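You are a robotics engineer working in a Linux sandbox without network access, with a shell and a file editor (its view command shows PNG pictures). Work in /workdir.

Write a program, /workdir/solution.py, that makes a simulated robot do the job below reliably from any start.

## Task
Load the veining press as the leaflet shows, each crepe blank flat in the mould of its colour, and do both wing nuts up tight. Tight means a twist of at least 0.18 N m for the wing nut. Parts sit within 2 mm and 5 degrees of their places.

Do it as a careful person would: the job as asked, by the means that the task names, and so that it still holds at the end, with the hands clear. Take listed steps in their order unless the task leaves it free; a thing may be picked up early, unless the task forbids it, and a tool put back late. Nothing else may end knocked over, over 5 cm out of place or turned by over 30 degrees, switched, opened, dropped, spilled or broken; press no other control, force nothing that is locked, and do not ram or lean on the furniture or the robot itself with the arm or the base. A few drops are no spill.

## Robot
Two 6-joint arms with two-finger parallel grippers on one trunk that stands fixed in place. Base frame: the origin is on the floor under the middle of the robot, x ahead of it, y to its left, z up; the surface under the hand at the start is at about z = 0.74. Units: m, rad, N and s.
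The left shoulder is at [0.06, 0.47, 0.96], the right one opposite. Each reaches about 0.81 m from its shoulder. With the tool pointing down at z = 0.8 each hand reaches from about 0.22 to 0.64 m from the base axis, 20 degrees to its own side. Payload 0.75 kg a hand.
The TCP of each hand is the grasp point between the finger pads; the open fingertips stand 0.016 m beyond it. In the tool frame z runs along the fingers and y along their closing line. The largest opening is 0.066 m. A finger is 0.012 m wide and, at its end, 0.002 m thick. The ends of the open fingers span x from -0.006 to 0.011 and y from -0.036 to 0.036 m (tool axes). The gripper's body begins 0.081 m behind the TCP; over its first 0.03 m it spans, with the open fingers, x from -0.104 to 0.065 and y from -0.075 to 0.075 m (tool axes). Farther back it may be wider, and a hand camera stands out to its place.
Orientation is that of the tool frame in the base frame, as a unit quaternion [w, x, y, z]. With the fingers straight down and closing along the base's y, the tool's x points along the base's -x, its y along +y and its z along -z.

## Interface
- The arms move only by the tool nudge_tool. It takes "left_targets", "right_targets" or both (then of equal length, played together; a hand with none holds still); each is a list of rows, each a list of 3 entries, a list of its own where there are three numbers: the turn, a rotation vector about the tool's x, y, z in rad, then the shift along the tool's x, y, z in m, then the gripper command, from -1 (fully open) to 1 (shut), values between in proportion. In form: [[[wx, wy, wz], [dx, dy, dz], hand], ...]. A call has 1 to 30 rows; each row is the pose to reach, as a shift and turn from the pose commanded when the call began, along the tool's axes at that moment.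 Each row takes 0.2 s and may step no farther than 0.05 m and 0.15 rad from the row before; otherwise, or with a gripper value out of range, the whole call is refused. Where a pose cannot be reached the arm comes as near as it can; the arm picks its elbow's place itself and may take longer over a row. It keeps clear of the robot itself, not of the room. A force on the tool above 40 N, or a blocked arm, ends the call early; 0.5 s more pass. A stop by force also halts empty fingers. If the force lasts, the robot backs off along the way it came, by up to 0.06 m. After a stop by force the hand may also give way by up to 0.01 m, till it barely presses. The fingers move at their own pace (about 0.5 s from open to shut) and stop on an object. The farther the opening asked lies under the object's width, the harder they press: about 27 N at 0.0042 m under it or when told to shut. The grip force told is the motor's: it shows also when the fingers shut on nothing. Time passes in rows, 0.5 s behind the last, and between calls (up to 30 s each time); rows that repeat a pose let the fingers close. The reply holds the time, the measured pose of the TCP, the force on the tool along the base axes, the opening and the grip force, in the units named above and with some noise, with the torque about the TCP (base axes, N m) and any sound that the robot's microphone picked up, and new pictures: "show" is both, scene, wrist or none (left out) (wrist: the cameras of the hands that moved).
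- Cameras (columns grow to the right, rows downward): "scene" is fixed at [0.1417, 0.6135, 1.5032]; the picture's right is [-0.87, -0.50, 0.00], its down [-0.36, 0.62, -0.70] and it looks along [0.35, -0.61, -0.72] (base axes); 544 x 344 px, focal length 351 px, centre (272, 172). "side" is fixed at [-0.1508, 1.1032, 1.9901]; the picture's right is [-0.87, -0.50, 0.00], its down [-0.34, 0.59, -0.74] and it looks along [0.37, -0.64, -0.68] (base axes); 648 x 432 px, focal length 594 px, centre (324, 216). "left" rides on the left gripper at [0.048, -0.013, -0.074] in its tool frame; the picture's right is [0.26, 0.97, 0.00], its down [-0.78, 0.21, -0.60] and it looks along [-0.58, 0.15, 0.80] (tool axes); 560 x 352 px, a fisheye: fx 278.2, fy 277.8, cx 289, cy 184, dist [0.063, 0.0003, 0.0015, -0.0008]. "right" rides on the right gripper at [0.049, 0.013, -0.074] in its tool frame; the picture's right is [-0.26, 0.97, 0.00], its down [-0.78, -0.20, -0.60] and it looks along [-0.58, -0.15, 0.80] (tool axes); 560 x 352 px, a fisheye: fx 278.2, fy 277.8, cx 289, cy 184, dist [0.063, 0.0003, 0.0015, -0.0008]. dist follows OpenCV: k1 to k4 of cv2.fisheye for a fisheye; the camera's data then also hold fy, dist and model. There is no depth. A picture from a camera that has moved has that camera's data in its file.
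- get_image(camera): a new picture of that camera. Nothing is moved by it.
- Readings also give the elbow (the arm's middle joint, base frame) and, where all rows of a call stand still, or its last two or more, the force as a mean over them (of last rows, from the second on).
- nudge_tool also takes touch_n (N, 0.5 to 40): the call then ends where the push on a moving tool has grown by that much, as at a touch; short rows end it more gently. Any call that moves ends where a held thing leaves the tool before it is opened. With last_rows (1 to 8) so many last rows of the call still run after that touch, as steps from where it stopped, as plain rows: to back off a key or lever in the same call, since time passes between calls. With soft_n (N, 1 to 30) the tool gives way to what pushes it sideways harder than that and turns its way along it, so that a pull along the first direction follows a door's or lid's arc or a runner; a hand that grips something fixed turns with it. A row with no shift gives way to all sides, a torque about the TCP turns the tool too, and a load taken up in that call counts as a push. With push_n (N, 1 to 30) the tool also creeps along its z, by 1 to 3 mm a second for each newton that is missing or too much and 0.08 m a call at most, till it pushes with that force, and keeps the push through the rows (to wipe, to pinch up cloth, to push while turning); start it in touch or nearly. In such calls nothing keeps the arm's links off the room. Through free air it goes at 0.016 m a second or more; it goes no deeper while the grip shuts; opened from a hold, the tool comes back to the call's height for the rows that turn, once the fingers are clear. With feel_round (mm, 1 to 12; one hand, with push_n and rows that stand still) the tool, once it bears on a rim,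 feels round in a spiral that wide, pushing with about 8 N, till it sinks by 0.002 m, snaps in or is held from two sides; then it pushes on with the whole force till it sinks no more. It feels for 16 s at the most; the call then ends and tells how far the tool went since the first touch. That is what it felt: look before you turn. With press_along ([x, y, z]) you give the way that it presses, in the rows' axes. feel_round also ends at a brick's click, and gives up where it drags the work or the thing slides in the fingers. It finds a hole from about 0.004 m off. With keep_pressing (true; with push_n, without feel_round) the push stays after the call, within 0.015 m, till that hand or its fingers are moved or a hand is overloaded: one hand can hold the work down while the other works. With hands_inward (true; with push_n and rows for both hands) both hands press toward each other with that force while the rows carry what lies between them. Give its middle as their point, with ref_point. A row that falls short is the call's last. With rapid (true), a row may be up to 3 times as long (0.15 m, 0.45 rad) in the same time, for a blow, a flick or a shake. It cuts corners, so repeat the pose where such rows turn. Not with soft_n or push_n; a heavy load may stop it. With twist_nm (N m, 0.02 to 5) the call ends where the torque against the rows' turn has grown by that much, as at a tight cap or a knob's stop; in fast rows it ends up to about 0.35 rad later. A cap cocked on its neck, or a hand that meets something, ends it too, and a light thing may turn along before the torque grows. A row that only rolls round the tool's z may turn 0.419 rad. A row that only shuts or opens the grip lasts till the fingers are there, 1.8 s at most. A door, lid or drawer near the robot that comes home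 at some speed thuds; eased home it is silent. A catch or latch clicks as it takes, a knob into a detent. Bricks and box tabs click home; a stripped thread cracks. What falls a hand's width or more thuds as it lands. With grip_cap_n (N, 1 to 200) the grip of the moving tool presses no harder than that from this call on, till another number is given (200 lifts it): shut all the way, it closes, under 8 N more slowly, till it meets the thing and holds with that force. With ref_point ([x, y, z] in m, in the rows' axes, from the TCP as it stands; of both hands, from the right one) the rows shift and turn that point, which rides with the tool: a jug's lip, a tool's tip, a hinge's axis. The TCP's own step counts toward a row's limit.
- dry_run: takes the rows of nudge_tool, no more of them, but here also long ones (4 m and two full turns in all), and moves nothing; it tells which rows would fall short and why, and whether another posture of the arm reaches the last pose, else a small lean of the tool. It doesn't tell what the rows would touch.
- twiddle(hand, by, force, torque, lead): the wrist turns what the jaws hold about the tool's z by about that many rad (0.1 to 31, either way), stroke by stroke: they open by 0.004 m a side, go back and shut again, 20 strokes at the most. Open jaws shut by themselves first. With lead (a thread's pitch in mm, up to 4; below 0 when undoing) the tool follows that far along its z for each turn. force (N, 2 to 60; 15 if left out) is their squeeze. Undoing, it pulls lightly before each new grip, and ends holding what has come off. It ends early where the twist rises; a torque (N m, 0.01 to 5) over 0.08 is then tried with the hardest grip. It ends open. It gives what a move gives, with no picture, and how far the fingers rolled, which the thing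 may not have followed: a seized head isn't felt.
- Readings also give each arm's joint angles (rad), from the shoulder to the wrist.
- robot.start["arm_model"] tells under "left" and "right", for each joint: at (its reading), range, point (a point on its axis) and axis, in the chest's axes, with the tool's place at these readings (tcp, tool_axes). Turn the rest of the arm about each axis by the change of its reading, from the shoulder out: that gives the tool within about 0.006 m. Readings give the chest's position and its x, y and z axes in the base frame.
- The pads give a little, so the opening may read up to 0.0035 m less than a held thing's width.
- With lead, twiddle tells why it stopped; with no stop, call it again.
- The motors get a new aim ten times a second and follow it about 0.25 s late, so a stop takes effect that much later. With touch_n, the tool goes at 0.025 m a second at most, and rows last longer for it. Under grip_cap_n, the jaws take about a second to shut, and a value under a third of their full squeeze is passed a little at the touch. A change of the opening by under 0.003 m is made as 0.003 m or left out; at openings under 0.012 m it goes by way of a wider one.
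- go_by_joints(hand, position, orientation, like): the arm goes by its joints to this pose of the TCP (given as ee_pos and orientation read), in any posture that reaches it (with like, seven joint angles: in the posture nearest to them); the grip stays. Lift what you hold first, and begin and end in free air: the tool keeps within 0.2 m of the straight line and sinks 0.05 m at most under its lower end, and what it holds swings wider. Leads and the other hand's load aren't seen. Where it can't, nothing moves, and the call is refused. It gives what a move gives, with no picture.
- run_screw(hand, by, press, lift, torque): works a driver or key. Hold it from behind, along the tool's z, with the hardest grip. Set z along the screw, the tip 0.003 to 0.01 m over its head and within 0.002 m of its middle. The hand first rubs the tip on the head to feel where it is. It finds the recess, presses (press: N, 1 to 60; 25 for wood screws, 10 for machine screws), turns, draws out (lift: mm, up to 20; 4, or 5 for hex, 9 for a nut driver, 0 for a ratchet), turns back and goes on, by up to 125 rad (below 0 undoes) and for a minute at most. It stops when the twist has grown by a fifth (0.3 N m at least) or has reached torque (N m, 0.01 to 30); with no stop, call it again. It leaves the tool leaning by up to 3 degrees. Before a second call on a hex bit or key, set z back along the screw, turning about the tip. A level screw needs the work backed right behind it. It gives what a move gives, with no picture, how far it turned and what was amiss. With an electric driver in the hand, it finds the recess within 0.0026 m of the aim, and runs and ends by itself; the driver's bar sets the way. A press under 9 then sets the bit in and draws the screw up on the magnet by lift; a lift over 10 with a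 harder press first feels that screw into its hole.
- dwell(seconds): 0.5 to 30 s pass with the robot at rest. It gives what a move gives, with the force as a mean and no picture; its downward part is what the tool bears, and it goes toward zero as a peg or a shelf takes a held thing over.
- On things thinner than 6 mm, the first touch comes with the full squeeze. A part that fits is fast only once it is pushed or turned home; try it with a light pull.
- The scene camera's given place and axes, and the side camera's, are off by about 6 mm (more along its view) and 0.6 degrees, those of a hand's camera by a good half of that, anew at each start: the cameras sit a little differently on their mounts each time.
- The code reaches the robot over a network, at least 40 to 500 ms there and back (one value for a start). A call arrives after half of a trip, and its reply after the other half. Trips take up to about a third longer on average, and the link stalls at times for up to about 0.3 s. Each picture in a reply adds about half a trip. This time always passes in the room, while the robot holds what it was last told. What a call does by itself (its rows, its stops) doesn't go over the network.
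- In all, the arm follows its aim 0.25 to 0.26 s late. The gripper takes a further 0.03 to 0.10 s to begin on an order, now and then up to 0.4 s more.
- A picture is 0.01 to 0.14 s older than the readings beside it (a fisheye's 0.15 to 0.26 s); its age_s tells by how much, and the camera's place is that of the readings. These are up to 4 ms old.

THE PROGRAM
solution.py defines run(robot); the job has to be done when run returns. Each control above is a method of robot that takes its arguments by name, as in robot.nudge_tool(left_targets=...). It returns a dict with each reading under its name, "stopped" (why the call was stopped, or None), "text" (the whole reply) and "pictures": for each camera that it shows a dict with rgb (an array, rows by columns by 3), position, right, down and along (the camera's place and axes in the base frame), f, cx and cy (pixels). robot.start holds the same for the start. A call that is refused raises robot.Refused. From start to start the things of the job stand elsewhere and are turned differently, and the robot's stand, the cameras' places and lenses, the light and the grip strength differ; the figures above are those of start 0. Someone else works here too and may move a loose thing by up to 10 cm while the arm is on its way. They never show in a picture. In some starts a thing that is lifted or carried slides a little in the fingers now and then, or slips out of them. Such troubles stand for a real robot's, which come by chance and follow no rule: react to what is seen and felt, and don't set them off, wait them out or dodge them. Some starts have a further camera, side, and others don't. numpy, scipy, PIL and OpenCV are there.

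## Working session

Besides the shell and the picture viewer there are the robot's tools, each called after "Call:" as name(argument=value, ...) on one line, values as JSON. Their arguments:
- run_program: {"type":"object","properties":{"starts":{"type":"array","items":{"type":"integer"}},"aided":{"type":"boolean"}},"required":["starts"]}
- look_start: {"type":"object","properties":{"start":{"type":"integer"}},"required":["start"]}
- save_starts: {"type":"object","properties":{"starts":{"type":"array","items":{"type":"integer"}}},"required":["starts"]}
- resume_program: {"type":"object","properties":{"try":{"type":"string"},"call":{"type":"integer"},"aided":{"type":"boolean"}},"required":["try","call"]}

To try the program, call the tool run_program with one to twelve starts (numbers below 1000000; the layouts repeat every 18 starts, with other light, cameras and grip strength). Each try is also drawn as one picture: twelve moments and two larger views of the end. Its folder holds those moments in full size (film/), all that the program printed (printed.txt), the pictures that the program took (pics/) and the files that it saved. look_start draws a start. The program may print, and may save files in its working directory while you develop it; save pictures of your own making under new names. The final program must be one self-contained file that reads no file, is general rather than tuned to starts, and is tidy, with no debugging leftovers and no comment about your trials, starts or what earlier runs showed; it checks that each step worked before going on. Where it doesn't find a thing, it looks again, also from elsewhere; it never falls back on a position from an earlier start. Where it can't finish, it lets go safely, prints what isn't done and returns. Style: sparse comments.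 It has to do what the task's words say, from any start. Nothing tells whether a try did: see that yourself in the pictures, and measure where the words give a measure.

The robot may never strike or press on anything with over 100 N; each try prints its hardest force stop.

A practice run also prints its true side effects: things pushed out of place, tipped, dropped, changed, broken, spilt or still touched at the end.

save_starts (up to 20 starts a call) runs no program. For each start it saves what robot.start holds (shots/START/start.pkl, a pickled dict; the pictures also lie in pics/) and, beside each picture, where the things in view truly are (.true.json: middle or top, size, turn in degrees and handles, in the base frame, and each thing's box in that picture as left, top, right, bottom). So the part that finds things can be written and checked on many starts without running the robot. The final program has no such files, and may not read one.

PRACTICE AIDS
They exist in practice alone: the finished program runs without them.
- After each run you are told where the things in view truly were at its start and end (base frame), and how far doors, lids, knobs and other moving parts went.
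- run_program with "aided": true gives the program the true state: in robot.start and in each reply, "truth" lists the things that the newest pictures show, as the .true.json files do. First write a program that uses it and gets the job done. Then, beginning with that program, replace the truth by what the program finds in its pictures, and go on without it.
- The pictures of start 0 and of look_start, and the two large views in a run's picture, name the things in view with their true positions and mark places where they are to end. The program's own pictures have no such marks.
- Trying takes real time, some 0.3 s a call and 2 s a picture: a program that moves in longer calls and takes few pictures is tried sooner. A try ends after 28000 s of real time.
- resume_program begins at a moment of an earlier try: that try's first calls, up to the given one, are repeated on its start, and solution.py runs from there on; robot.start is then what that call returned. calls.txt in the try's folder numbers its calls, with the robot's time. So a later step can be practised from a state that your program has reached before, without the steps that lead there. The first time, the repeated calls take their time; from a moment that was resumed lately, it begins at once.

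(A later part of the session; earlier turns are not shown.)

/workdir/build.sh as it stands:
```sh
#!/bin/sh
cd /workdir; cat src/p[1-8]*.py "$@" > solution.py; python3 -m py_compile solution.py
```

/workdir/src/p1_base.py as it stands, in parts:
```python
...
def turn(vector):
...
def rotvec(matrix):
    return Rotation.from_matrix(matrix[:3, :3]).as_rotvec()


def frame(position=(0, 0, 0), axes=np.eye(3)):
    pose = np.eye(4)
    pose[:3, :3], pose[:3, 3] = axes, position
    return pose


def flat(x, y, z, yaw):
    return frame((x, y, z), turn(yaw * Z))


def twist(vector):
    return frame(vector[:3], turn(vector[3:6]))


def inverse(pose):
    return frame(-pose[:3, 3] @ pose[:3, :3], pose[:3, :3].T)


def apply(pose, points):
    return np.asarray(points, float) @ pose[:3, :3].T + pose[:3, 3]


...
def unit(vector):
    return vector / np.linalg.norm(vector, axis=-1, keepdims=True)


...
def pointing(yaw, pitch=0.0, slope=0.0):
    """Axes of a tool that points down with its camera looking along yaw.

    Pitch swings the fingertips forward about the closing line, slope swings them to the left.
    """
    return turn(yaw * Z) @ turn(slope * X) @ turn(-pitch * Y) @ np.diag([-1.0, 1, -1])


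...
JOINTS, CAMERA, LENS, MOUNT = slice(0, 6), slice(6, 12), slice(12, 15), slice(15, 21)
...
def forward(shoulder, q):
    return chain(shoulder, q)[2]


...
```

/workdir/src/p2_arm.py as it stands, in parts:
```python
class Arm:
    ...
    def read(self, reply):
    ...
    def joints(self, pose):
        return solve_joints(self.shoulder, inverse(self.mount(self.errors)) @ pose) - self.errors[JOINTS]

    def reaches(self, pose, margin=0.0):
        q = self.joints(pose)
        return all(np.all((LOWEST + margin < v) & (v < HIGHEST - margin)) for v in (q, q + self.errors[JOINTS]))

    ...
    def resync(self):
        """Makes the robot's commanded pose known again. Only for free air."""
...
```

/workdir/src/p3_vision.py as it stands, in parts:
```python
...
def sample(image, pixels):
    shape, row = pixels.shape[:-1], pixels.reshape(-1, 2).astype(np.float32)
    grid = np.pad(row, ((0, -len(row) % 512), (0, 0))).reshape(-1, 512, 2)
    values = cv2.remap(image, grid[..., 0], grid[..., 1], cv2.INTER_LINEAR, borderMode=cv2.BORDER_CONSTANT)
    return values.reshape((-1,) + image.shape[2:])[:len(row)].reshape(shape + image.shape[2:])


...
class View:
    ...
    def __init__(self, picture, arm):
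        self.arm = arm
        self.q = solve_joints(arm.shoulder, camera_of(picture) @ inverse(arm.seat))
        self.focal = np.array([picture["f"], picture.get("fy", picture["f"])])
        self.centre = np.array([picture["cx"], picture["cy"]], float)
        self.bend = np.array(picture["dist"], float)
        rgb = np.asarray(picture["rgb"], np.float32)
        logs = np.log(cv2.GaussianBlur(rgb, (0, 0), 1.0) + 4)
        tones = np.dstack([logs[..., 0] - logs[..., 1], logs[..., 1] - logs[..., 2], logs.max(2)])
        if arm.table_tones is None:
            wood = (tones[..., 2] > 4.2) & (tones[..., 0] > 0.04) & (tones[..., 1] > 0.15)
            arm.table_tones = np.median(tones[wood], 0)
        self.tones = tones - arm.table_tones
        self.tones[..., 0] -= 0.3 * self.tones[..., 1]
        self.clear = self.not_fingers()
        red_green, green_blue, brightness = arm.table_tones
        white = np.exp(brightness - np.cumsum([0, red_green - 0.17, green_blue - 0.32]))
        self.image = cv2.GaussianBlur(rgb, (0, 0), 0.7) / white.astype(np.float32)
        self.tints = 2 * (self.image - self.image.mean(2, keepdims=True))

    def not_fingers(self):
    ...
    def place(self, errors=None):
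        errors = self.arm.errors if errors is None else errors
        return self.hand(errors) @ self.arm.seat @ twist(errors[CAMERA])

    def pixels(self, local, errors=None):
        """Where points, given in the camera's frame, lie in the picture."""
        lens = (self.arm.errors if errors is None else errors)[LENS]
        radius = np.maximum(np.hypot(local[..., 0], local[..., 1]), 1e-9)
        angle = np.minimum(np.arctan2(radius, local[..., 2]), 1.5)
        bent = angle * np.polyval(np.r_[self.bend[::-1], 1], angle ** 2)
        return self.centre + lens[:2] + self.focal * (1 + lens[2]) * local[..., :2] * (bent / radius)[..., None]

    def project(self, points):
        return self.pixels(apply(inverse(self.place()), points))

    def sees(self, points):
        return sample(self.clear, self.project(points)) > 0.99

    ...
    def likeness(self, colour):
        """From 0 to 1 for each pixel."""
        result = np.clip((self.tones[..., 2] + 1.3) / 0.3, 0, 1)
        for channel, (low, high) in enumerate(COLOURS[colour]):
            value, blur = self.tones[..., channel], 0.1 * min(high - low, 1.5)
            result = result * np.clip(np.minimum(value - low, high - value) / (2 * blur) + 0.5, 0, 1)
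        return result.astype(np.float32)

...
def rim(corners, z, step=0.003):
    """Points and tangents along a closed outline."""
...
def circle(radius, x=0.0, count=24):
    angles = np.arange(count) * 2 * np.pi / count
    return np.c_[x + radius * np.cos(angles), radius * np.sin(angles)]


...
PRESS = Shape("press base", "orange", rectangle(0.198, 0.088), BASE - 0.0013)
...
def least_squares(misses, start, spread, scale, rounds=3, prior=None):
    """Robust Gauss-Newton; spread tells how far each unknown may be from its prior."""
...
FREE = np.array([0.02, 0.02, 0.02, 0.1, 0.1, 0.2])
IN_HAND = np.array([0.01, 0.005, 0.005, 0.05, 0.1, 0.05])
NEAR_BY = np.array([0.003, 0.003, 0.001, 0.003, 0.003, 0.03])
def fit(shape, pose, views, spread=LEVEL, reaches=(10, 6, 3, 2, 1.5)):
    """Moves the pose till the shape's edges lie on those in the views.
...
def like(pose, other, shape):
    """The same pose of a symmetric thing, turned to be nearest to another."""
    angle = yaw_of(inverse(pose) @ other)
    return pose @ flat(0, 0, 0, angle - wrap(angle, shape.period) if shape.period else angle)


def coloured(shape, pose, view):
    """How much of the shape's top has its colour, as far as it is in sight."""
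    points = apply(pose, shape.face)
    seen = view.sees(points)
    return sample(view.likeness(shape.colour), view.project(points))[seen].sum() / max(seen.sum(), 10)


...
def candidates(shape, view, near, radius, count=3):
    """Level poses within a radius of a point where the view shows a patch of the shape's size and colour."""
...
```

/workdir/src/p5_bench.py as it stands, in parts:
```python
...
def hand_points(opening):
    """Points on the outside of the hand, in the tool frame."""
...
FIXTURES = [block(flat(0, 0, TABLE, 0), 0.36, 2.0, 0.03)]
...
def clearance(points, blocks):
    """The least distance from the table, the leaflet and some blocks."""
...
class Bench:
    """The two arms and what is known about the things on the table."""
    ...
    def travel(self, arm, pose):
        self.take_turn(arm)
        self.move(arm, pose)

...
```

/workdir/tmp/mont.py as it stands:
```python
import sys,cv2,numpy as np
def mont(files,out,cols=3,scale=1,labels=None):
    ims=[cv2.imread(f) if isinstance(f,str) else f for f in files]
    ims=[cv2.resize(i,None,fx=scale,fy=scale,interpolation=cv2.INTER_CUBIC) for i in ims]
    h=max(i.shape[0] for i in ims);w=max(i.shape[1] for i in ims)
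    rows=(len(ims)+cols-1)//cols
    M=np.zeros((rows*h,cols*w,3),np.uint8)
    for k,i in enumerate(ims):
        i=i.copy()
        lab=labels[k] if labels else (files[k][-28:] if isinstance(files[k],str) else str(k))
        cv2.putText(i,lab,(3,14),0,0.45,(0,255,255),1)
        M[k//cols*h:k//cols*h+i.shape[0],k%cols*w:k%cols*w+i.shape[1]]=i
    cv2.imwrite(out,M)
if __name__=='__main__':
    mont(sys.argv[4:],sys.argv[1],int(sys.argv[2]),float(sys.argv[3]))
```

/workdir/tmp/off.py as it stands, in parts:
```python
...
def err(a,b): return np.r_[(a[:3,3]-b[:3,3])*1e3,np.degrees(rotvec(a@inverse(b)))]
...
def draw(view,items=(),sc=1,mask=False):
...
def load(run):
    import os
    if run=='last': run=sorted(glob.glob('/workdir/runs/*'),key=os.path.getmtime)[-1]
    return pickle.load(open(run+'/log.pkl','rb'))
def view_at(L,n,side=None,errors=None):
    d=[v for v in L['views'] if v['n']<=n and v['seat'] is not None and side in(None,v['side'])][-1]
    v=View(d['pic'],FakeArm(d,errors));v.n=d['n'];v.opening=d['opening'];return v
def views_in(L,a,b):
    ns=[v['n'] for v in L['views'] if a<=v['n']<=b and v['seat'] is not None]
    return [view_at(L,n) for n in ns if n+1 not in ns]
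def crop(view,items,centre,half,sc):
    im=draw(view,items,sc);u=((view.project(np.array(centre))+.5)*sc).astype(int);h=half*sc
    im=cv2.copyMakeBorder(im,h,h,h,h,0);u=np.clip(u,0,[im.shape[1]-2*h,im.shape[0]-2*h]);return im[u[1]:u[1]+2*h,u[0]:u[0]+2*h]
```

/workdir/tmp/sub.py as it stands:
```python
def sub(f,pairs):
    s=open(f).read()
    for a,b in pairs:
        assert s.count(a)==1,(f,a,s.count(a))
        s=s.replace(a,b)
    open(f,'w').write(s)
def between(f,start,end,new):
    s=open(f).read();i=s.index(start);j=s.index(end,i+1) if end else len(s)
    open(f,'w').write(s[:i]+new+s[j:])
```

View /workdir/tmp/m1.png

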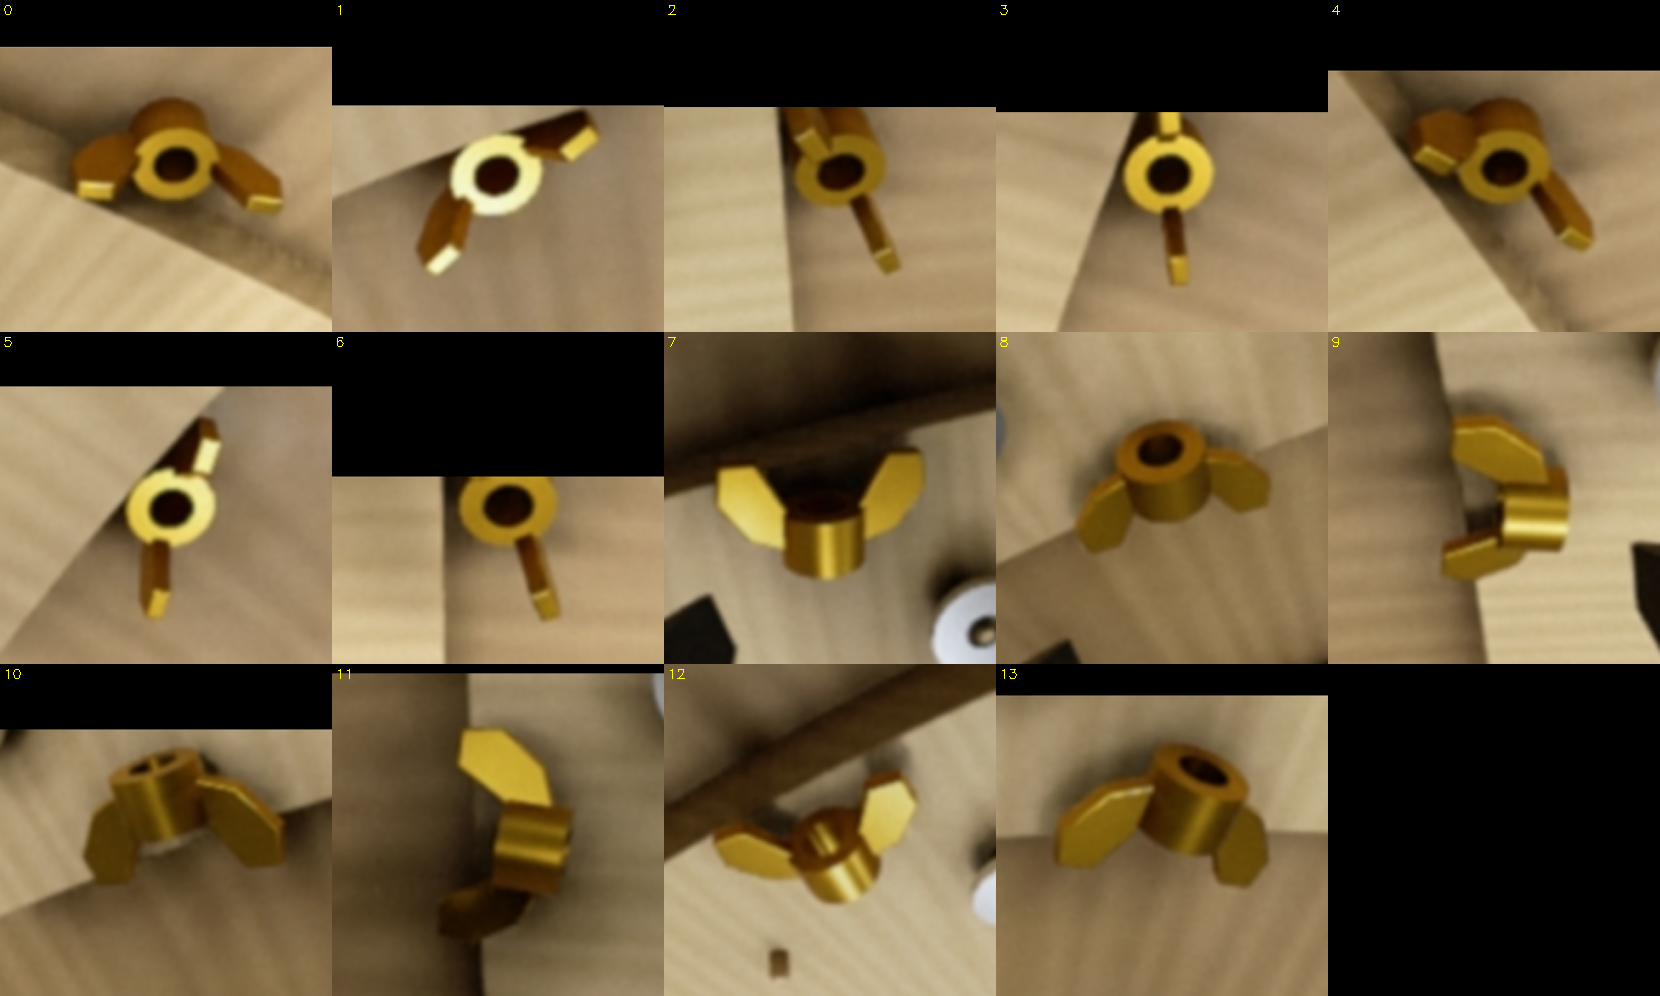

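```bash
cd /workdir && cat > src/p4_nut.py <<'E'
# ---------------------------------------------------------------- wing nuts

HUB_RADIUS, HUB_HEIGHT, BORE_RADIUS, WING_THICKNESS = 0.008, 0.0115, 0.004, 0.003
WING = np.array([[6.5, 3], [13.5, 6], [19.5, 13.5], [19.5, 21], [13.5, 21], [6.5, 12]]) * 1e-3


class Prism:
    """A convex outline drawn out from one height to another, placed by a pose."""

    def __init__(self, outline, low, high, pose):
        sides = unit(np.roll(outline, -1, 0) - outline)
        normals = np.r_[np.c_[sides[:, 1], -sides[:, 0], 0 * sides[:, 0]], [-Z, Z]]
        count = len(outline)
        self.limits = np.r_[(normals[:count, :2] * outline).sum(1), -low, high]
        edges, faces = [], []
        for k in range(count):
            for start, end, pair in ((np.r_[outline[k - 1], low], np.r_[outline[k], low], ((k - 1) % count, count)),
                                     (np.r_[outline[k - 1], high], np.r_[outline[k], high], ((k - 1) % count, count + 1)),
                                     (np.r_[outline[k], low], np.r_[outline[k], high], ((k - 1) % count, k))):
                steps = max(int(np.linalg.norm(end - start) / 0.001), 1)
                for part in (np.arange(steps) + 0.5) / steps:
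                    edges.append(np.r_[apply(pose, start + part * (end - start)), pose[:3, :3] @ unit(end - start)])
                    faces.append(pair)
        self.edges, self.faces = np.array(edges), np.array(faces)
        self.normals = normals @ pose[:3, :3].T
        self.limits += self.normals @ pose[:3, 3]

    def silhouette(self, eye):
        facing = self.normals @ eye > self.limits
        return self.edges[facing[self.faces[:, 0]] != facing[self.faces[:, 1]]]

    def crossed(self, eye, points):
        """How far along the lines of sight they enter the prism, as a share of the way to the points; inf if not."""
        rates = (points - eye) @ self.normals.T + 1e-12
        shares = (self.limits + 0.0002 - self.normals @ eye) / rates
        enter, leave = np.where(rates < 0, shares, -np.inf).max(1), np.where(rates > 0, shares, np.inf).min(1)
        return np.where(enter < leave, enter, np.inf)


class Nut:
    """A wing nut. Its frame lies in the middle of its seat, with x along the wings."""
    name, colour, period = "wing nut", "brass", np.pi
    length, width, height = 0.039, 2 * HUB_RADIUS, 0.021
    holes, middle = np.zeros((1, 3)), np.array([0, 0, 0.009])

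    def __init__(self):
        wings = [flat(0, 0, 0, yaw) @ frame(axes=turn(np.pi / 2 * X)) for yaw in (0, np.pi)]
        self.parts = [Prism(circle(HUB_RADIUS, count=32), 0, HUB_HEIGHT, np.eye(4))]
        self.parts += [Prism(WING, -WING_THICKNESS / 2, WING_THICKNESS / 2, pose) for pose in wings]
        self.hull = np.vstack([part.edges[::4, :3] for part in self.parts])
        inner = [apply(pose, np.c_[WING.mean(0) + share * (WING - WING.mean(0)), np.zeros(6)]) for pose in wings for share in (0.4, 0.8)]
        self.face = np.vstack(inner + [np.c_[circle(0.0068, count=8), np.full(8, z)] for z in (0.001, HUB_HEIGHT - 0.001)])

    def edges(self, eye):
        """The outline as seen from a point, and the rim of the bore."""
        found = []
        for part in self.parts:
            edges = part.silhouette(eye)
            free = np.all([np.isinf(other.crossed(eye, edges[:, :3])) for other in self.parts if other is not part], 0)
            found.append(edges[free])
        if abs(unit(eye - self.middle)[2]) > 0.4:
            bore = rim(circle(BORE_RADIUS), HUB_HEIGHT * (eye[2] > 0))
            found.append(bore[np.all([wing.crossed(eye, bore[:, :3]) > 1 for wing in self.parts[1:]], 0)])
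        return np.vstack(found)


NUT = Nut()


def off_brass(view):
    """For each pixel, how far it is from any that may show brass."""
    possible = (view.likeness("brass") > 0.3) | (view.clear < 0.5) | view.glaring
    return cv2.distanceTransform((~possible).astype(np.uint8), cv2.DIST_L2, 3)


def brass_spots(view):
    """Unit lines of sight to patches of brass, and the patches' sizes in pixels."""
    mask = ((view.likeness("brass") > 0.6) & (view.clear > 0.5)).astype(np.uint8)
    _, _, stats, centres = cv2.connectedComponentsWithStats(cv2.morphologyEx(mask, cv2.MORPH_CLOSE, np.ones((5, 5), np.uint8)))
    return [(view.sight(centre), area) for centre, area in zip(centres[1:], stats[1:, 4]) if area > 40]


def nut_pose(views, middle):
    """The pose of the nut whose middle is about at a point, from several views; None if there is none."""
    maps, eyes = [off_brass(view) for view in views], [inverse(view.place()) for view in views]

    def strays(points):
        return np.concatenate([sample(m, v.pixels(apply(e, points))) for m, v, e in zip(maps, views, eyes)], -1)

    axes = Rotation.random(1500, random_state=0).as_matrix()
    misfit = (np.minimum(strays(middle + (NUT.face - NUT.middle) @ axes.transpose(0, 2, 1)), 10) ** 2).mean(1)
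    best = (0.55, None)
    for k in np.argsort(misfit)[:10]:
        guess, centring = frame(middle, axes[k]), frame(-NUT.middle)
        change = least_squares(lambda x: strays(apply(guess @ twist(x) @ centring, NUT.hull)), np.zeros(6), np.repeat([0.005, 0.4], 3), 2, 8)
        pose, matched, seen = fit(NUT, guess @ twist(change) @ centring, views, TUMBLED, (5, 3, 2, 1.5, 1.5))
        if matched > best[0] and seen > 0.5:
            best = matched, pose
    return best[1]


E
python3 - <<'E'
exec(open('/workdir/tmp/sub.py').read())
sub('src/p3_vision.py',[('IN_HAND =','TUMBLED = np.repeat([0.005, 0.2], 3)\nIN_HAND ='),
('''        self.clear = self.not_fingers()
''','''        self.clear = self.not_fingers()
        self.glaring = rgb[..., :2].min(2) > 235
'''),
('''    def sees(self''','''    def sight(self, pixel):
        """The direction in which a pixel looks."""
        lens = self.arm.errors[LENS]
        flat_offset = (pixel - self.centre - lens[:2]) / (self.focal * (1 + lens[2])) + 1e-9
        angle = bent = np.linalg.norm(flat_offset)
        for _ in range(6):
            angle = bent / np.polyval(np.r_[self.bend[::-1], 1], angle ** 2)
        return self.place()[:3, :3] @ np.r_[np.sin(angle) * flat_offset / bent, np.cos(angle)]

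    def sees(self''')])
E
cat > tmp/t12.py <<'E'
exec(open('/workdir/tmp/off.py').read())
L=load('runs/019_start1');ims=[];R_=[]
for a,b,c in((185,203,[0.533,-0.087,0.749]),(204,219,[0.511,-0.300,0.766])):
    V=views_in(L,a,b);t=time.time();p=nut_pose(V,np.array(c));print(time.time()-t,p)
    if p is None: 
        ims+=[cv2.cvtColor((v.likeness('brass')*255).astype(np.uint8),cv2.COLOR_GRAY2BGR) for v in V[:3]];continue
    print(fit(NUT,p,V,TUMBLED,(1.5,))[1:],apply(p,[0,0,.0105]));R_.append((p,V))
    ims+=[crop(v,[(NUT,p)],c,55,3) for v in V[:5]]
if len(R_)==2:
    p,V=R_[1]
    for v in V:
        e=apply(inverse(p),v.place()[:3,3]);print(unit(e))
        if abs(unit(e)[1])<0.7: continue
        g=np.dstack(np.meshgrid(np.arange(-22,22,.125)*1e-3,[np.sign(e[1])*.0015],np.arange(30,-14,-.125)*1e-3,indexing='ij')).reshape(-1) if 0 else None
        xx,zz=np.meshgrid(np.arange(-22,22,1/7.5)*1e-3,np.arange(32,-12,-1/7.5)*1e-3)
        g=np.dstack([xx,0*xx+np.sign(e[1])*.0015,zz])
        im=np.clip(sample(v.image,v.project(apply(p,g)))[...,::-1]*170,0,255).astype(np.uint8)
        for x in range(-20,21,5):
            for z in range(0,26,5): im[int((32-z)*7.5),int((x+22)*7.5)]=(255,0,0)
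        ims.append(im)
mont(ims,'tmp/m1.png',5)
E
python3 tmp/t12.py
```

```text
1.2399399280548096 [[-0.9   0.43 -0.03  0.53]
 [-0.43 -0.9  -0.   -0.09]
 [-0.02  0.01  1.    0.74]
 [ 0.    0.    0.    1.  ]]
(np.float64(0.7761377613776138), np.float64(0.8723175965665236)) [ 0.53 -0.09  0.75]
1.185140609741211 [[-0.98 -0.01 -0.18  0.51]
 [ 0.18 -0.   -0.98 -0.29]
 [ 0.   -1.    0.    0.77]
 [ 0.    0.    0.    1.  ]]
(np.float64(0.6925031766200762), np.float64(0.9119351100811124)) [ 0.51 -0.3   0.77]
[-0.14 -0.87  0.47]
[ 0.03 -0.73 -0.68]
[ 0.67 -0.71  0.21]
[-0.44 -0.87 -0.24]
[ 0.16 -0.98 -0.07]
[ 0.22 -0.63  0.74]
[ 0.46 -0.78 -0.42]
```

View /workdir/tmp/m1.png

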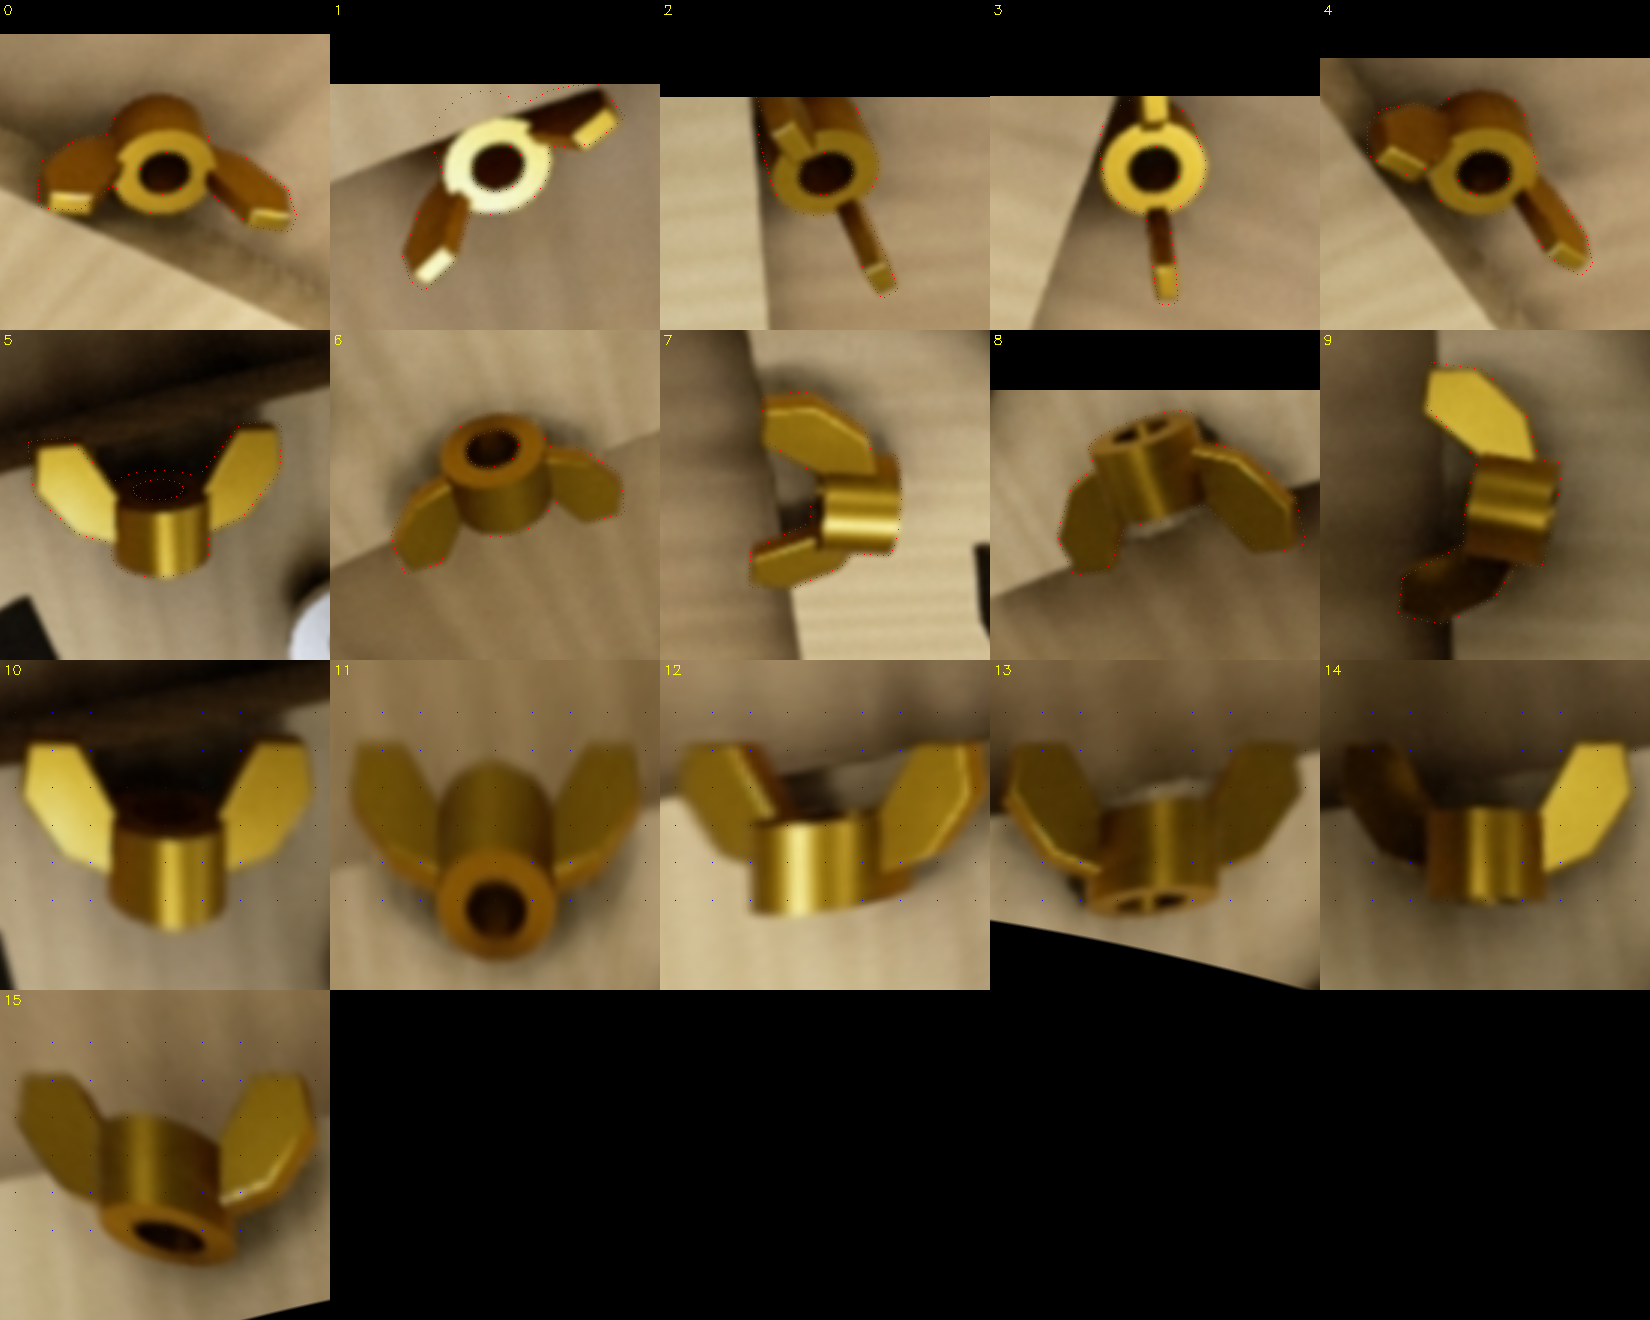

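```bash
cd /workdir && python3 - <<'E'
exec(open('/workdir/tmp/sub.py').read())
sub('src/p4_nut.py',[('0.008, 0.0115, 0.004, 0.003','0.008, 0.012, 0.004, 0.003'),('[[6.5, 3], [13.5, 6], [19.5, 13.5], [19.5, 21], [13.5, 21], [6.5, 12]]','[[7, 3.2], [14.3, 6.3], [19.4, 14.7], [18.4, 21], [12.4, 21], [7, 11.3]]')])
E
python3 tmp/t12.py | grep float
cat > dev/e15.py <<'E'
@guarded
def run(robot):
    B=Bench(robot);rng=np.random.default_rng(0)
    for A in (B.left,B.right): A.resync()
    for A in (B.left,B.right):
        B.travel(A,frame((0.36,0.15*A.sign,1.0),pointing(0)));n=0
        while n<200:
            P=frame([rng.uniform(0.12,0.42),A.sign*rng.uniform(-0.2,0.45),rng.uniform(0.8,1.1)],pointing(rng.uniform(-3,3),rng.uniform(-.8,.8),rng.uniform(-.4,.4)))
            if not A.reaches(P,0.03) or clearance(apply(P,hand_points(0.066)),FIXTURES)<0.01: continue
            n+=1;o=inverse(forward(A.shoulder,A.aim));q=A.joints(P)
            rows=[]
            for k in (1,2,3):
                m=o@forward(A.shoulder,A.aim+(q-A.aim)*k/3);rows.append([rotvec(m).tolist(),m[:3,3].tolist(),-1])
            t=robot.dry_run(**{A.side+'_targets':rows})['text']
            STORE.append((A.side,P,q,t))
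E
./build.sh dev/dbg.py dev/e15.py
cat > tmp/t9.py <<'E'
exec(open('/workdir/tmp/off.py').read())
L=load('runs/019_start1')
V=views_in(L,103,177);ims=[]
for v in V[:30]:
    P=flat(.5286,.0975,.74,np.radians(168.4));v.arm.errors=view_at(L,180).arm.errors
    c=candidates(PRESS,v,P[:3,3],0.07);r=[fit(PRESS,g,[v],FREE) for g in c]
    print(v.n,'seen %.2f col %.2f'%(v.sees(apply(P,PRESS.face)).mean(),coloured(PRESS,P,v)),np.median(sample(v.tones,v.project(apply(P,PRESS.face))),0),[(round(float(m),2),err(like(p,P,PRESS),P).round(0).tolist()) for p,m,s in r])
for v in V[:4]: ims+=[draw(v),cv2.cvtColor((v.likeness('orange')*255).astype(np.uint8),cv2.COLOR_GRAY2BGR)]
mont(ims,'tmp/m1.png',4,0.7)
E
python3 tmp/t9.py
```

```text
(np.float64(0.8015075376884422), np.float64(0.8699453551912568)) [ 0.53 -0.09  0.75]
(np.float64(0.7242268041237113), np.float64(0.9129411764705883)) [ 0.51 -0.3   0.77]
104 seen 1.00 col 0.86 [0.05 0.05 0.17] [(0.94, [6.0, 6.0, -4.0, -1.0, -2.0, 1.0])]
106 seen 0.97 col 0.84 [0.04 0.06 0.08] [(0.89, [6.0, 7.0, -1.0, -3.0, -2.0, 0.0])]
108 seen 1.00 col 0.87 [0.05 0.18 0.14] [(0.45, [17.0, 20.0, -7.0, -1.0, -2.0, -1.0])]
110 seen 0.98 col 0.98 [0.07 0.06 0.08] [(0.94, [5.0, 7.0, -1.0, 0.0, -1.0, 0.0])]
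113 seen 0.77 col 0.89 [0.06 0.13 0.05] [(0.51, [19.0, 11.0, 10.0, 4.0, 4.0, -4.0])]
115 seen 0.78 col 0.92 [0.05 0.18 0.06] [(0.63, [19.0, 8.0, 0.0, 2.0, 0.0, -1.0])]
117 seen 0.96 col 0.93 [0.06 0.15 0.16] [(0.38, [1.0, -3.0, -4.0, 3.0, -5.0, 12.0])]
119 seen 0.95 col 0.79 [0.04 0.02 0.14] [(0.99, [6.0, 8.0, -3.0, -0.0, -3.0, -0.0])]
122 seen 1.00 col 0.85 [0.04 0.08 0.13] [(0.78, [24.0, -1.0, -10.0, -8.0, -0.0, 0.0])]
125 seen 0.96 col 0.79 [0.05 0.03 0.12] [(0.45, [5.0, 10.0, -2.0, -2.0, -5.0, -5.0])]
127 seen 0.95 col 0.99 [ 0.07  0.1  -0.09] [(0.91, [5.0, 8.0, -1.0, 0.0, -1.0, 0.0])]
129 seen 0.98 col 0.87 [0.04 0.13 0.15] [(0.71, [26.0, 2.0, -2.0, -5.0, 2.0, -0.0])]
131 seen 0.92 col 0.83 [0.04 0.04 0.18] [(0.95, [6.0, 7.0, -2.0, -1.0, -1.0, 0.0])]
134 seen 1.00 col 0.86 [0.05 0.16 0.13] [(0.37, [17.0, 0.0, -6.0, -1.0, -1.0, 2.0]), (0.22, [-27.0, 49.0, -4.0, -1.0, 2.0, 87.0])]
136 seen 0.99 col 0.86 [0.05 0.11 0.05] [(0.28, [2.0, -2.0, -2.0, 2.0, -3.0, -1.0])]
139 seen 1.00 col 0.98 [0.07 0.21 0.11] [(0.38, [4.0, 11.0, 7.0, 5.0, 1.0, 3.0])]
142 seen 0.56 col 0.97 [ 0.06  0.09 -0.07] [(0.86, [6.0, 2.0, -9.0, 1.0, -1.0, 1.0])]
145 seen 1.00 col 0.80 [0.05 0.12 0.11] [(0.37, [24.0, 8.0, -6.0, -2.0, -2.0, -4.0])]
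147 seen 0.76 col 0.85 [0.05 0.12 0.09] [(0.92, [7.0, 8.0, -2.0, 1.0, -2.0, -0.0])]
149 seen 0.94 col 0.96 [0.06 0.06 0.08] [(0.95, [5.0, 7.0, -1.0, -0.0, -1.0, 0.0])]
152 seen 0.92 col 0.82 [0.05 0.13 0.06] [(0.62, [33.0, -2.0, 2.0, -2.0, 6.0, 2.0])]
154 seen 1.00 col 0.86 [0.04 0.1  0.16] [(0.7, [22.0, 3.0, -1.0, -1.0, -1.0, 0.0])]
157 seen 0.70 col 0.97 [ 0.06  0.09 -0.  ] [(0.55, [16.0, 14.0, 18.0, 9.0, -13.0, 9.0])]
159 seen 0.91 col 0.97 [0.06 0.15 0.11] [(0.51, [16.0, -9.0, -5.0, 3.0, -4.0, 6.0])]
161 seen 0.98 col 0.91 [0.05 0.08 0.02] [(0.92, [4.0, 6.0, -2.0, -0.0, 0.0, -0.0])]
164 seen 1.00 col 0.78 [0.05 0.09 0.2 ] [(0.43, [22.0, 7.0, -6.0, -1.0, 2.0, -3.0])]
166 seen 0.76 col 0.83 [0.06 0.04 0.05] [(0.57, [-0.0, 6.0, 6.0, -9.0, -8.0, -5.0])]
168 seen 0.91 col 0.86 [0.04 0.14 0.12] [(0.84, [14.0, 4.0, -3.0, -4.0, 0.0, 0.0])]
170 seen 1.00 col 0.92 [0.06 0.1  0.09] [(0.72, [18.0, 3.0, -4.0, -3.0, -1.0, 0.0])]
173 seen 1.00 col 0.85 [0.04 0.09 0.14] [(0.77, [21.0, 0.0, -7.0, -8.0, 1.0, 0.0])]
```

View /workdir/tmp/m1.png

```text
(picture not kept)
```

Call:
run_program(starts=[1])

```text
start 1: the program ran to its end; ended at 68 s after 406 calls; force stops 0; side effects: none; picture: runs/020_start1/film.png
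truly, at the start (base frame, m): veining press base middle [0.534, 0.103, 0.788], turned -11.0 degrees; leaf mould middle [0.564, 0.377, 0.773], turned -86.0 degrees; wired leaf blank middle [0.682, -0.205, 0.767], turned -90.0 degrees; petal mould middle [0.412, 0.366, 0.773], turned -86.0 degrees; wired petal blank middle [0.617, -0.205, 0.767], turned -90.0 degrees; cover mould middle [0.64, 0.383, 0.773], turned -86.0 degrees; pressure plate middle [0.488, 0.371, 0.773], turned -86.0 degrees; thick washer middle [0.481, -0.145, 0.767], turned -90.0 degrees; thick washer middle [0.482, -0.265, 0.767], turned -90.0 degrees; wing nut middle [0.532, -0.089, 0.75], turned 25.0 degrees; wing nut middle [0.51, -0.302, 0.766], turned -11.0 degrees; blank board middle [0.582, -0.205, 0.755], turned -90.0 degrees; blue linen napkin middle [0.527, -0.51, 0.76], its own corners [[0.515, -0.512, 0.741], [0.455, -0.566, 0.741], [0.544, -0.542, 0.787], [0.643, -0.487, 0.741]], 16% lying open
truly, at the end (base frame, m): veining press base middle [0.534, 0.103, 0.788], turned -11.0 degrees; leaf mould middle [0.564, 0.377, 0.773], turned -86.0 degrees; wired leaf blank middle [0.682, -0.205, 0.767], turned -90.0 degrees; petal mould middle [0.412, 0.366, 0.773], turned -86.0 degrees; wired petal blank middle [0.617, -0.205, 0.767], turned -90.0 degrees; cover mould middle [0.64, 0.383, 0.773], turned -86.0 degrees; pressure plate middle [0.488, 0.371, 0.773], turned -86.0 degrees; thick washer middle [0.481, -0.145, 0.767], turned -90.0 degrees; thick washer middle [0.482, -0.265, 0.767], turned -90.0 degrees; wing nut middle [0.532, -0.089, 0.75], turned 25.0 degrees; wing nut middle [0.51, -0.302, 0.766], turned -11.0 degrees; mould board middle [0.526, 0.374, 0.753], turned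 -86.0 degrees; blank board middle [0.582, -0.205, 0.755], turned -90.0 degrees; yellow t-shirt middle [0.568, 0.668, 0.775], its own corners (two of the hem, then the upper outer ends) [[0.628, 0.693, 0.741], [0.577, 0.646, 0.741], [0.464, 0.68, 0.742], [0.544, 0.708, 0.741]], the middle of its top edge [0.552, 0.689, 0.817], 17% lying open
```

```bash
cd /workdir && cat > tmp/t10.py <<'E'
exec(open('/workdir/tmp/off.py').read())
import re
L=load('last');print(len(L['store']),L['store'][0][3][:300])
k=0
for side,P,q,t in L['store']:
    if 'short' in t and k<45:
        k+=1;print(side[0],P[:3,3],'hx %.2f'%apply(P,np.array([[-.104,.075,-.1],[-.104,-.075,-.1],[.065,.075,-.1],[.065,-.075,-.1],[0,0,0]]))[:,0].min(),q,re.findall(r'row \d: ([^;]*)',t)[-1:])
print(sum('short' in s[3] for s in L['store']))
E
python3 tmp/t10.py
```

```text
400 every row is in reach
l [0.3  0.27 0.96] hx 0.20 [-0.81  0.28  1.66  0.2   1.8   2.75] ['joint 6 at its end (1 is at the shoulder)']
l [0.21 0.07 0.81] hx 0.09 [-1.11  0.39  1.98 -0.37  0.58  1.45] ["the arm would meet the robot's body"]
l [0.3  0.02 0.92] hx 0.15 [-1.1   0.32  1.69  0.06  0.69  2.78] ['joint 6 at its end (1 is at the shoulder)']
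l [0.18 0.41 0.91] hx 0.04 [ 0.17 -0.78  2.77 -0.43  1.17  2.75] ["the arm would meet the robot's body"]
l [0.24 0.28 1.01] hx 0.09 [-0.81 -0.7   2.45  0.01  0.75  2.82] ['joint 6 at its end (1 is at the shoulder)']
l [0.12 0.04 0.82] hx 0.06 [-1.25  0.46  1.81 -0.52  0.86 -1.85] ["the arm would meet the robot's body"]
l [0.38 0.13 0.9 ] hx 0.24 [-0.97  0.44  1.54  0.42  1.16  2.22] ['joint 6 at its end (1 is at the shoulder)']
l [0.17 0.05 0.82] hx 0.09 [-1.17  0.33  2.22 -1.58  0.31 -1.  ] ["the arm would meet the robot's body"]
l [0.15 0.18 0.86] hx 0.09 [-1.03  0.12  2.21 -0.47  0.95 -2.58] ["the arm would meet the robot's body"]
l [0.37 0.08 1.09] hx 0.26 [-0.83  0.51  0.73 -0.18  1.8   2.56] ['joint 6 at its end (1 is at the shoulder)']
l [0.16 0.   1.01] hx 0.01 [-1.49  0.37  1.24  0.32  1.48  2.39] ['joint 6 at its end (1 is at the shoulder)']
l [0.12 0.11 0.85] hx 0.09 [-1.05  0.4   1.93 -0.71  1.22  2.92] ["the arm would meet the robot's body"]
l [0.2  0.27 0.97] hx 0.07 [-1.01 -0.38  2.26  0.1   1.2   2.84] ['joint 6 at its end (1 is at the shoulder)']
l [0.32 0.17 0.99] hx 0.16 [-1.04 -0.1   2.05  0.53  0.8   2.65] ['joint 6 at its end (1 is at the shoulder)']
l [0.15 0.23 0.8 ] hx 0.05 [-1.2   0.18  2.35  0.01  0.77  0.7 ] ["the arm would meet the robot's body"]
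l [0.2  0.41 0.81] hx 0.08 [-0.98 -0.08  2.82  0.75  0.67  0.22] ["the arm would meet the robot's body"]
l [0.26 0.01 1.02] hx 0.12 [-1.28  0.33  1.31  0.33  1.29  2.91] ['joint 6 at its end (1 is at the shoulder)']
l [0.39 0.06 1.05] hx 0.23 [-1.05  0.34  1.26  0.48  1.23  2.85] ['joint 6 at its end (1 is at the shoulder)']
l [0.17 0.3  0.8 ] hx 0.15 [-0.66  0.23  2.4  -0.39  0.98 -0.8 ] ["the arm would meet the robot's body"]
l [ 0.15 -0.04  1.04] hx 0.05 [-1.32  0.41  1.1  -0.2   1.4   2.9 ] ['joint 6 at its end (1 is at the shoulder)']
l [0.17 0.34 1.  ] hx 0.05 [-0.99 -0.4   2.19  0.09  1.64  2.63] ['joint 6 at its end (1 is at the shoulder)']
l [0.14 0.05 0.85] hx 0.09 [-1.28  0.97  0.92 -0.24  2.03 -0.68] ["the arm would meet the robot's body"]
l [0.27 0.08 0.98] hx 0.13 [-1.17  0.1   1.76  0.26  0.98  2.93] ['joint 6 at its end (1 is at the shoulder)']
l [ 0.13 -0.03  0.82] hx 0.03 [-1.37  0.85  1.06 -0.13  1.46  1.4 ] ["the arm would meet the robot's body"]
l [0.22 0.18 0.83] hx 0.13 [-0.98  0.31  2.01 -0.18  1.02  2.44] ['joint 6 at its end (1 is at the shoulder)']
l [0.12 0.14 0.91] hx -0.01 [-1.41 -0.1   2.24  0.05  0.71  2.52] ['joint 6 at its end (1 is at the shoulder)']
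l [0.13 0.28 1.04] hx -0.03 [-1.96 -0.84  2.49  0.77  1.35  1.31] ['joint 6 at its end (1 is at the shoulder)']
l [0.15 0.11 1.02] hx 0.11 [-1.03  0.24  1.54 -0.54  1.74  2.81] ['joint 6 at its end (1 is at the shoulder)']
l [0.39 0.07 1.03] hx 0.24 [-1.03  0.2   1.55  0.54  0.88  1.96] ['joint 6 at its end (1 is at the shoulder)']
l [0.17 0.32 0.99] hx 0.02 [-1.13 -0.68  2.4   0.19  1.29  2.43] ['joint 6 at its end (1 is at the shoulder)']
l [0.21 0.27 1.01] hx 0.12 [-0.89 -0.06  1.89 -0.04  1.75  2.83] ['joint 6 at its end (1 is at the shoulder)']
l [0.13 0.23 0.8 ] hx -0.03 [-1.75  0.38  2.3   0.72  1.07  0.36] ["the arm would meet the robot's body"]
l [ 0.24 -0.03  0.82] hx 0.13 [-1.22  0.93  0.89 -0.01  1.5   2.22] ['joint 6 at its end (1 is at the shoulder)']
l [0.22 0.11 0.81] hx 0.12 [-0.95  0.32  2.21 -1.    0.49  2.07] ["the arm would meet the robot's body"]
l [0.12 0.3  0.99] hx 0.07 [-0.95 -0.13  2.12 -0.27  1.79  2.65] ['joint 6 at its end (1 is at the shoulder)']
r [ 0.13 -0.44  0.89] hx 0.04 [ 0.8  -0.87  2.83 -0.15  1.3   1.08] ["the arm would meet the robot's body"]
r [ 0.34 -0.29  0.92] hx 0.22 [ 0.74  0.27  1.79 -0.26  1.49 -2.76] ['joint 6 at its end (1 is at the shoulder)']
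r [ 0.19 -0.23  0.83] hx 0.07 [ 1.19  0.02  2.43 -0.25  0.65  0.61] ["the arm would meet the robot's body"]
r [0.15 0.03 0.83] hx -0.01 [ 1.63  1.03  0.85 -0.64  1.74 -0.76] ["the arm would meet the robot's body"]
r [ 0.33 -0.15  1.02] hx 0.18 [ 0.93 -0.1   1.93 -0.2   0.8  -2.48] ['joint 6 at its end (1 is at the shoulder)']
r [ 0.19 -0.29  0.95] hx 0.03 [ 1.26 -0.77  2.7  -0.56  0.72 -1.92] ['joint 6 at its end (1 is at the shoulder)']
r [ 0.18 -0.03  0.85] hx 0.09 [ 1.34  0.78  1.13 -0.07  1.65  0.94] ["the arm would meet the robot's body"]
r [ 0.39 -0.02  0.97] hx 0.24 [ 1.04  0.31  1.65 -0.57  0.54 -2.74] ['joint 6 at its end (1 is at the shoulder)']
r [ 0.13 -0.05  1.06] hx -0.02 [ 1.61 -0.15  1.94 -0.65  0.79 -2.14] ['joint 6 at its end (1 is at the shoulder)']
r [ 0.15 -0.27  0.93] hx 0.02 [ 1.13 -0.41  2.42  0.03  1.1  -2.66] ['joint 6 at its end (1 is at the shoulder)']
64
```

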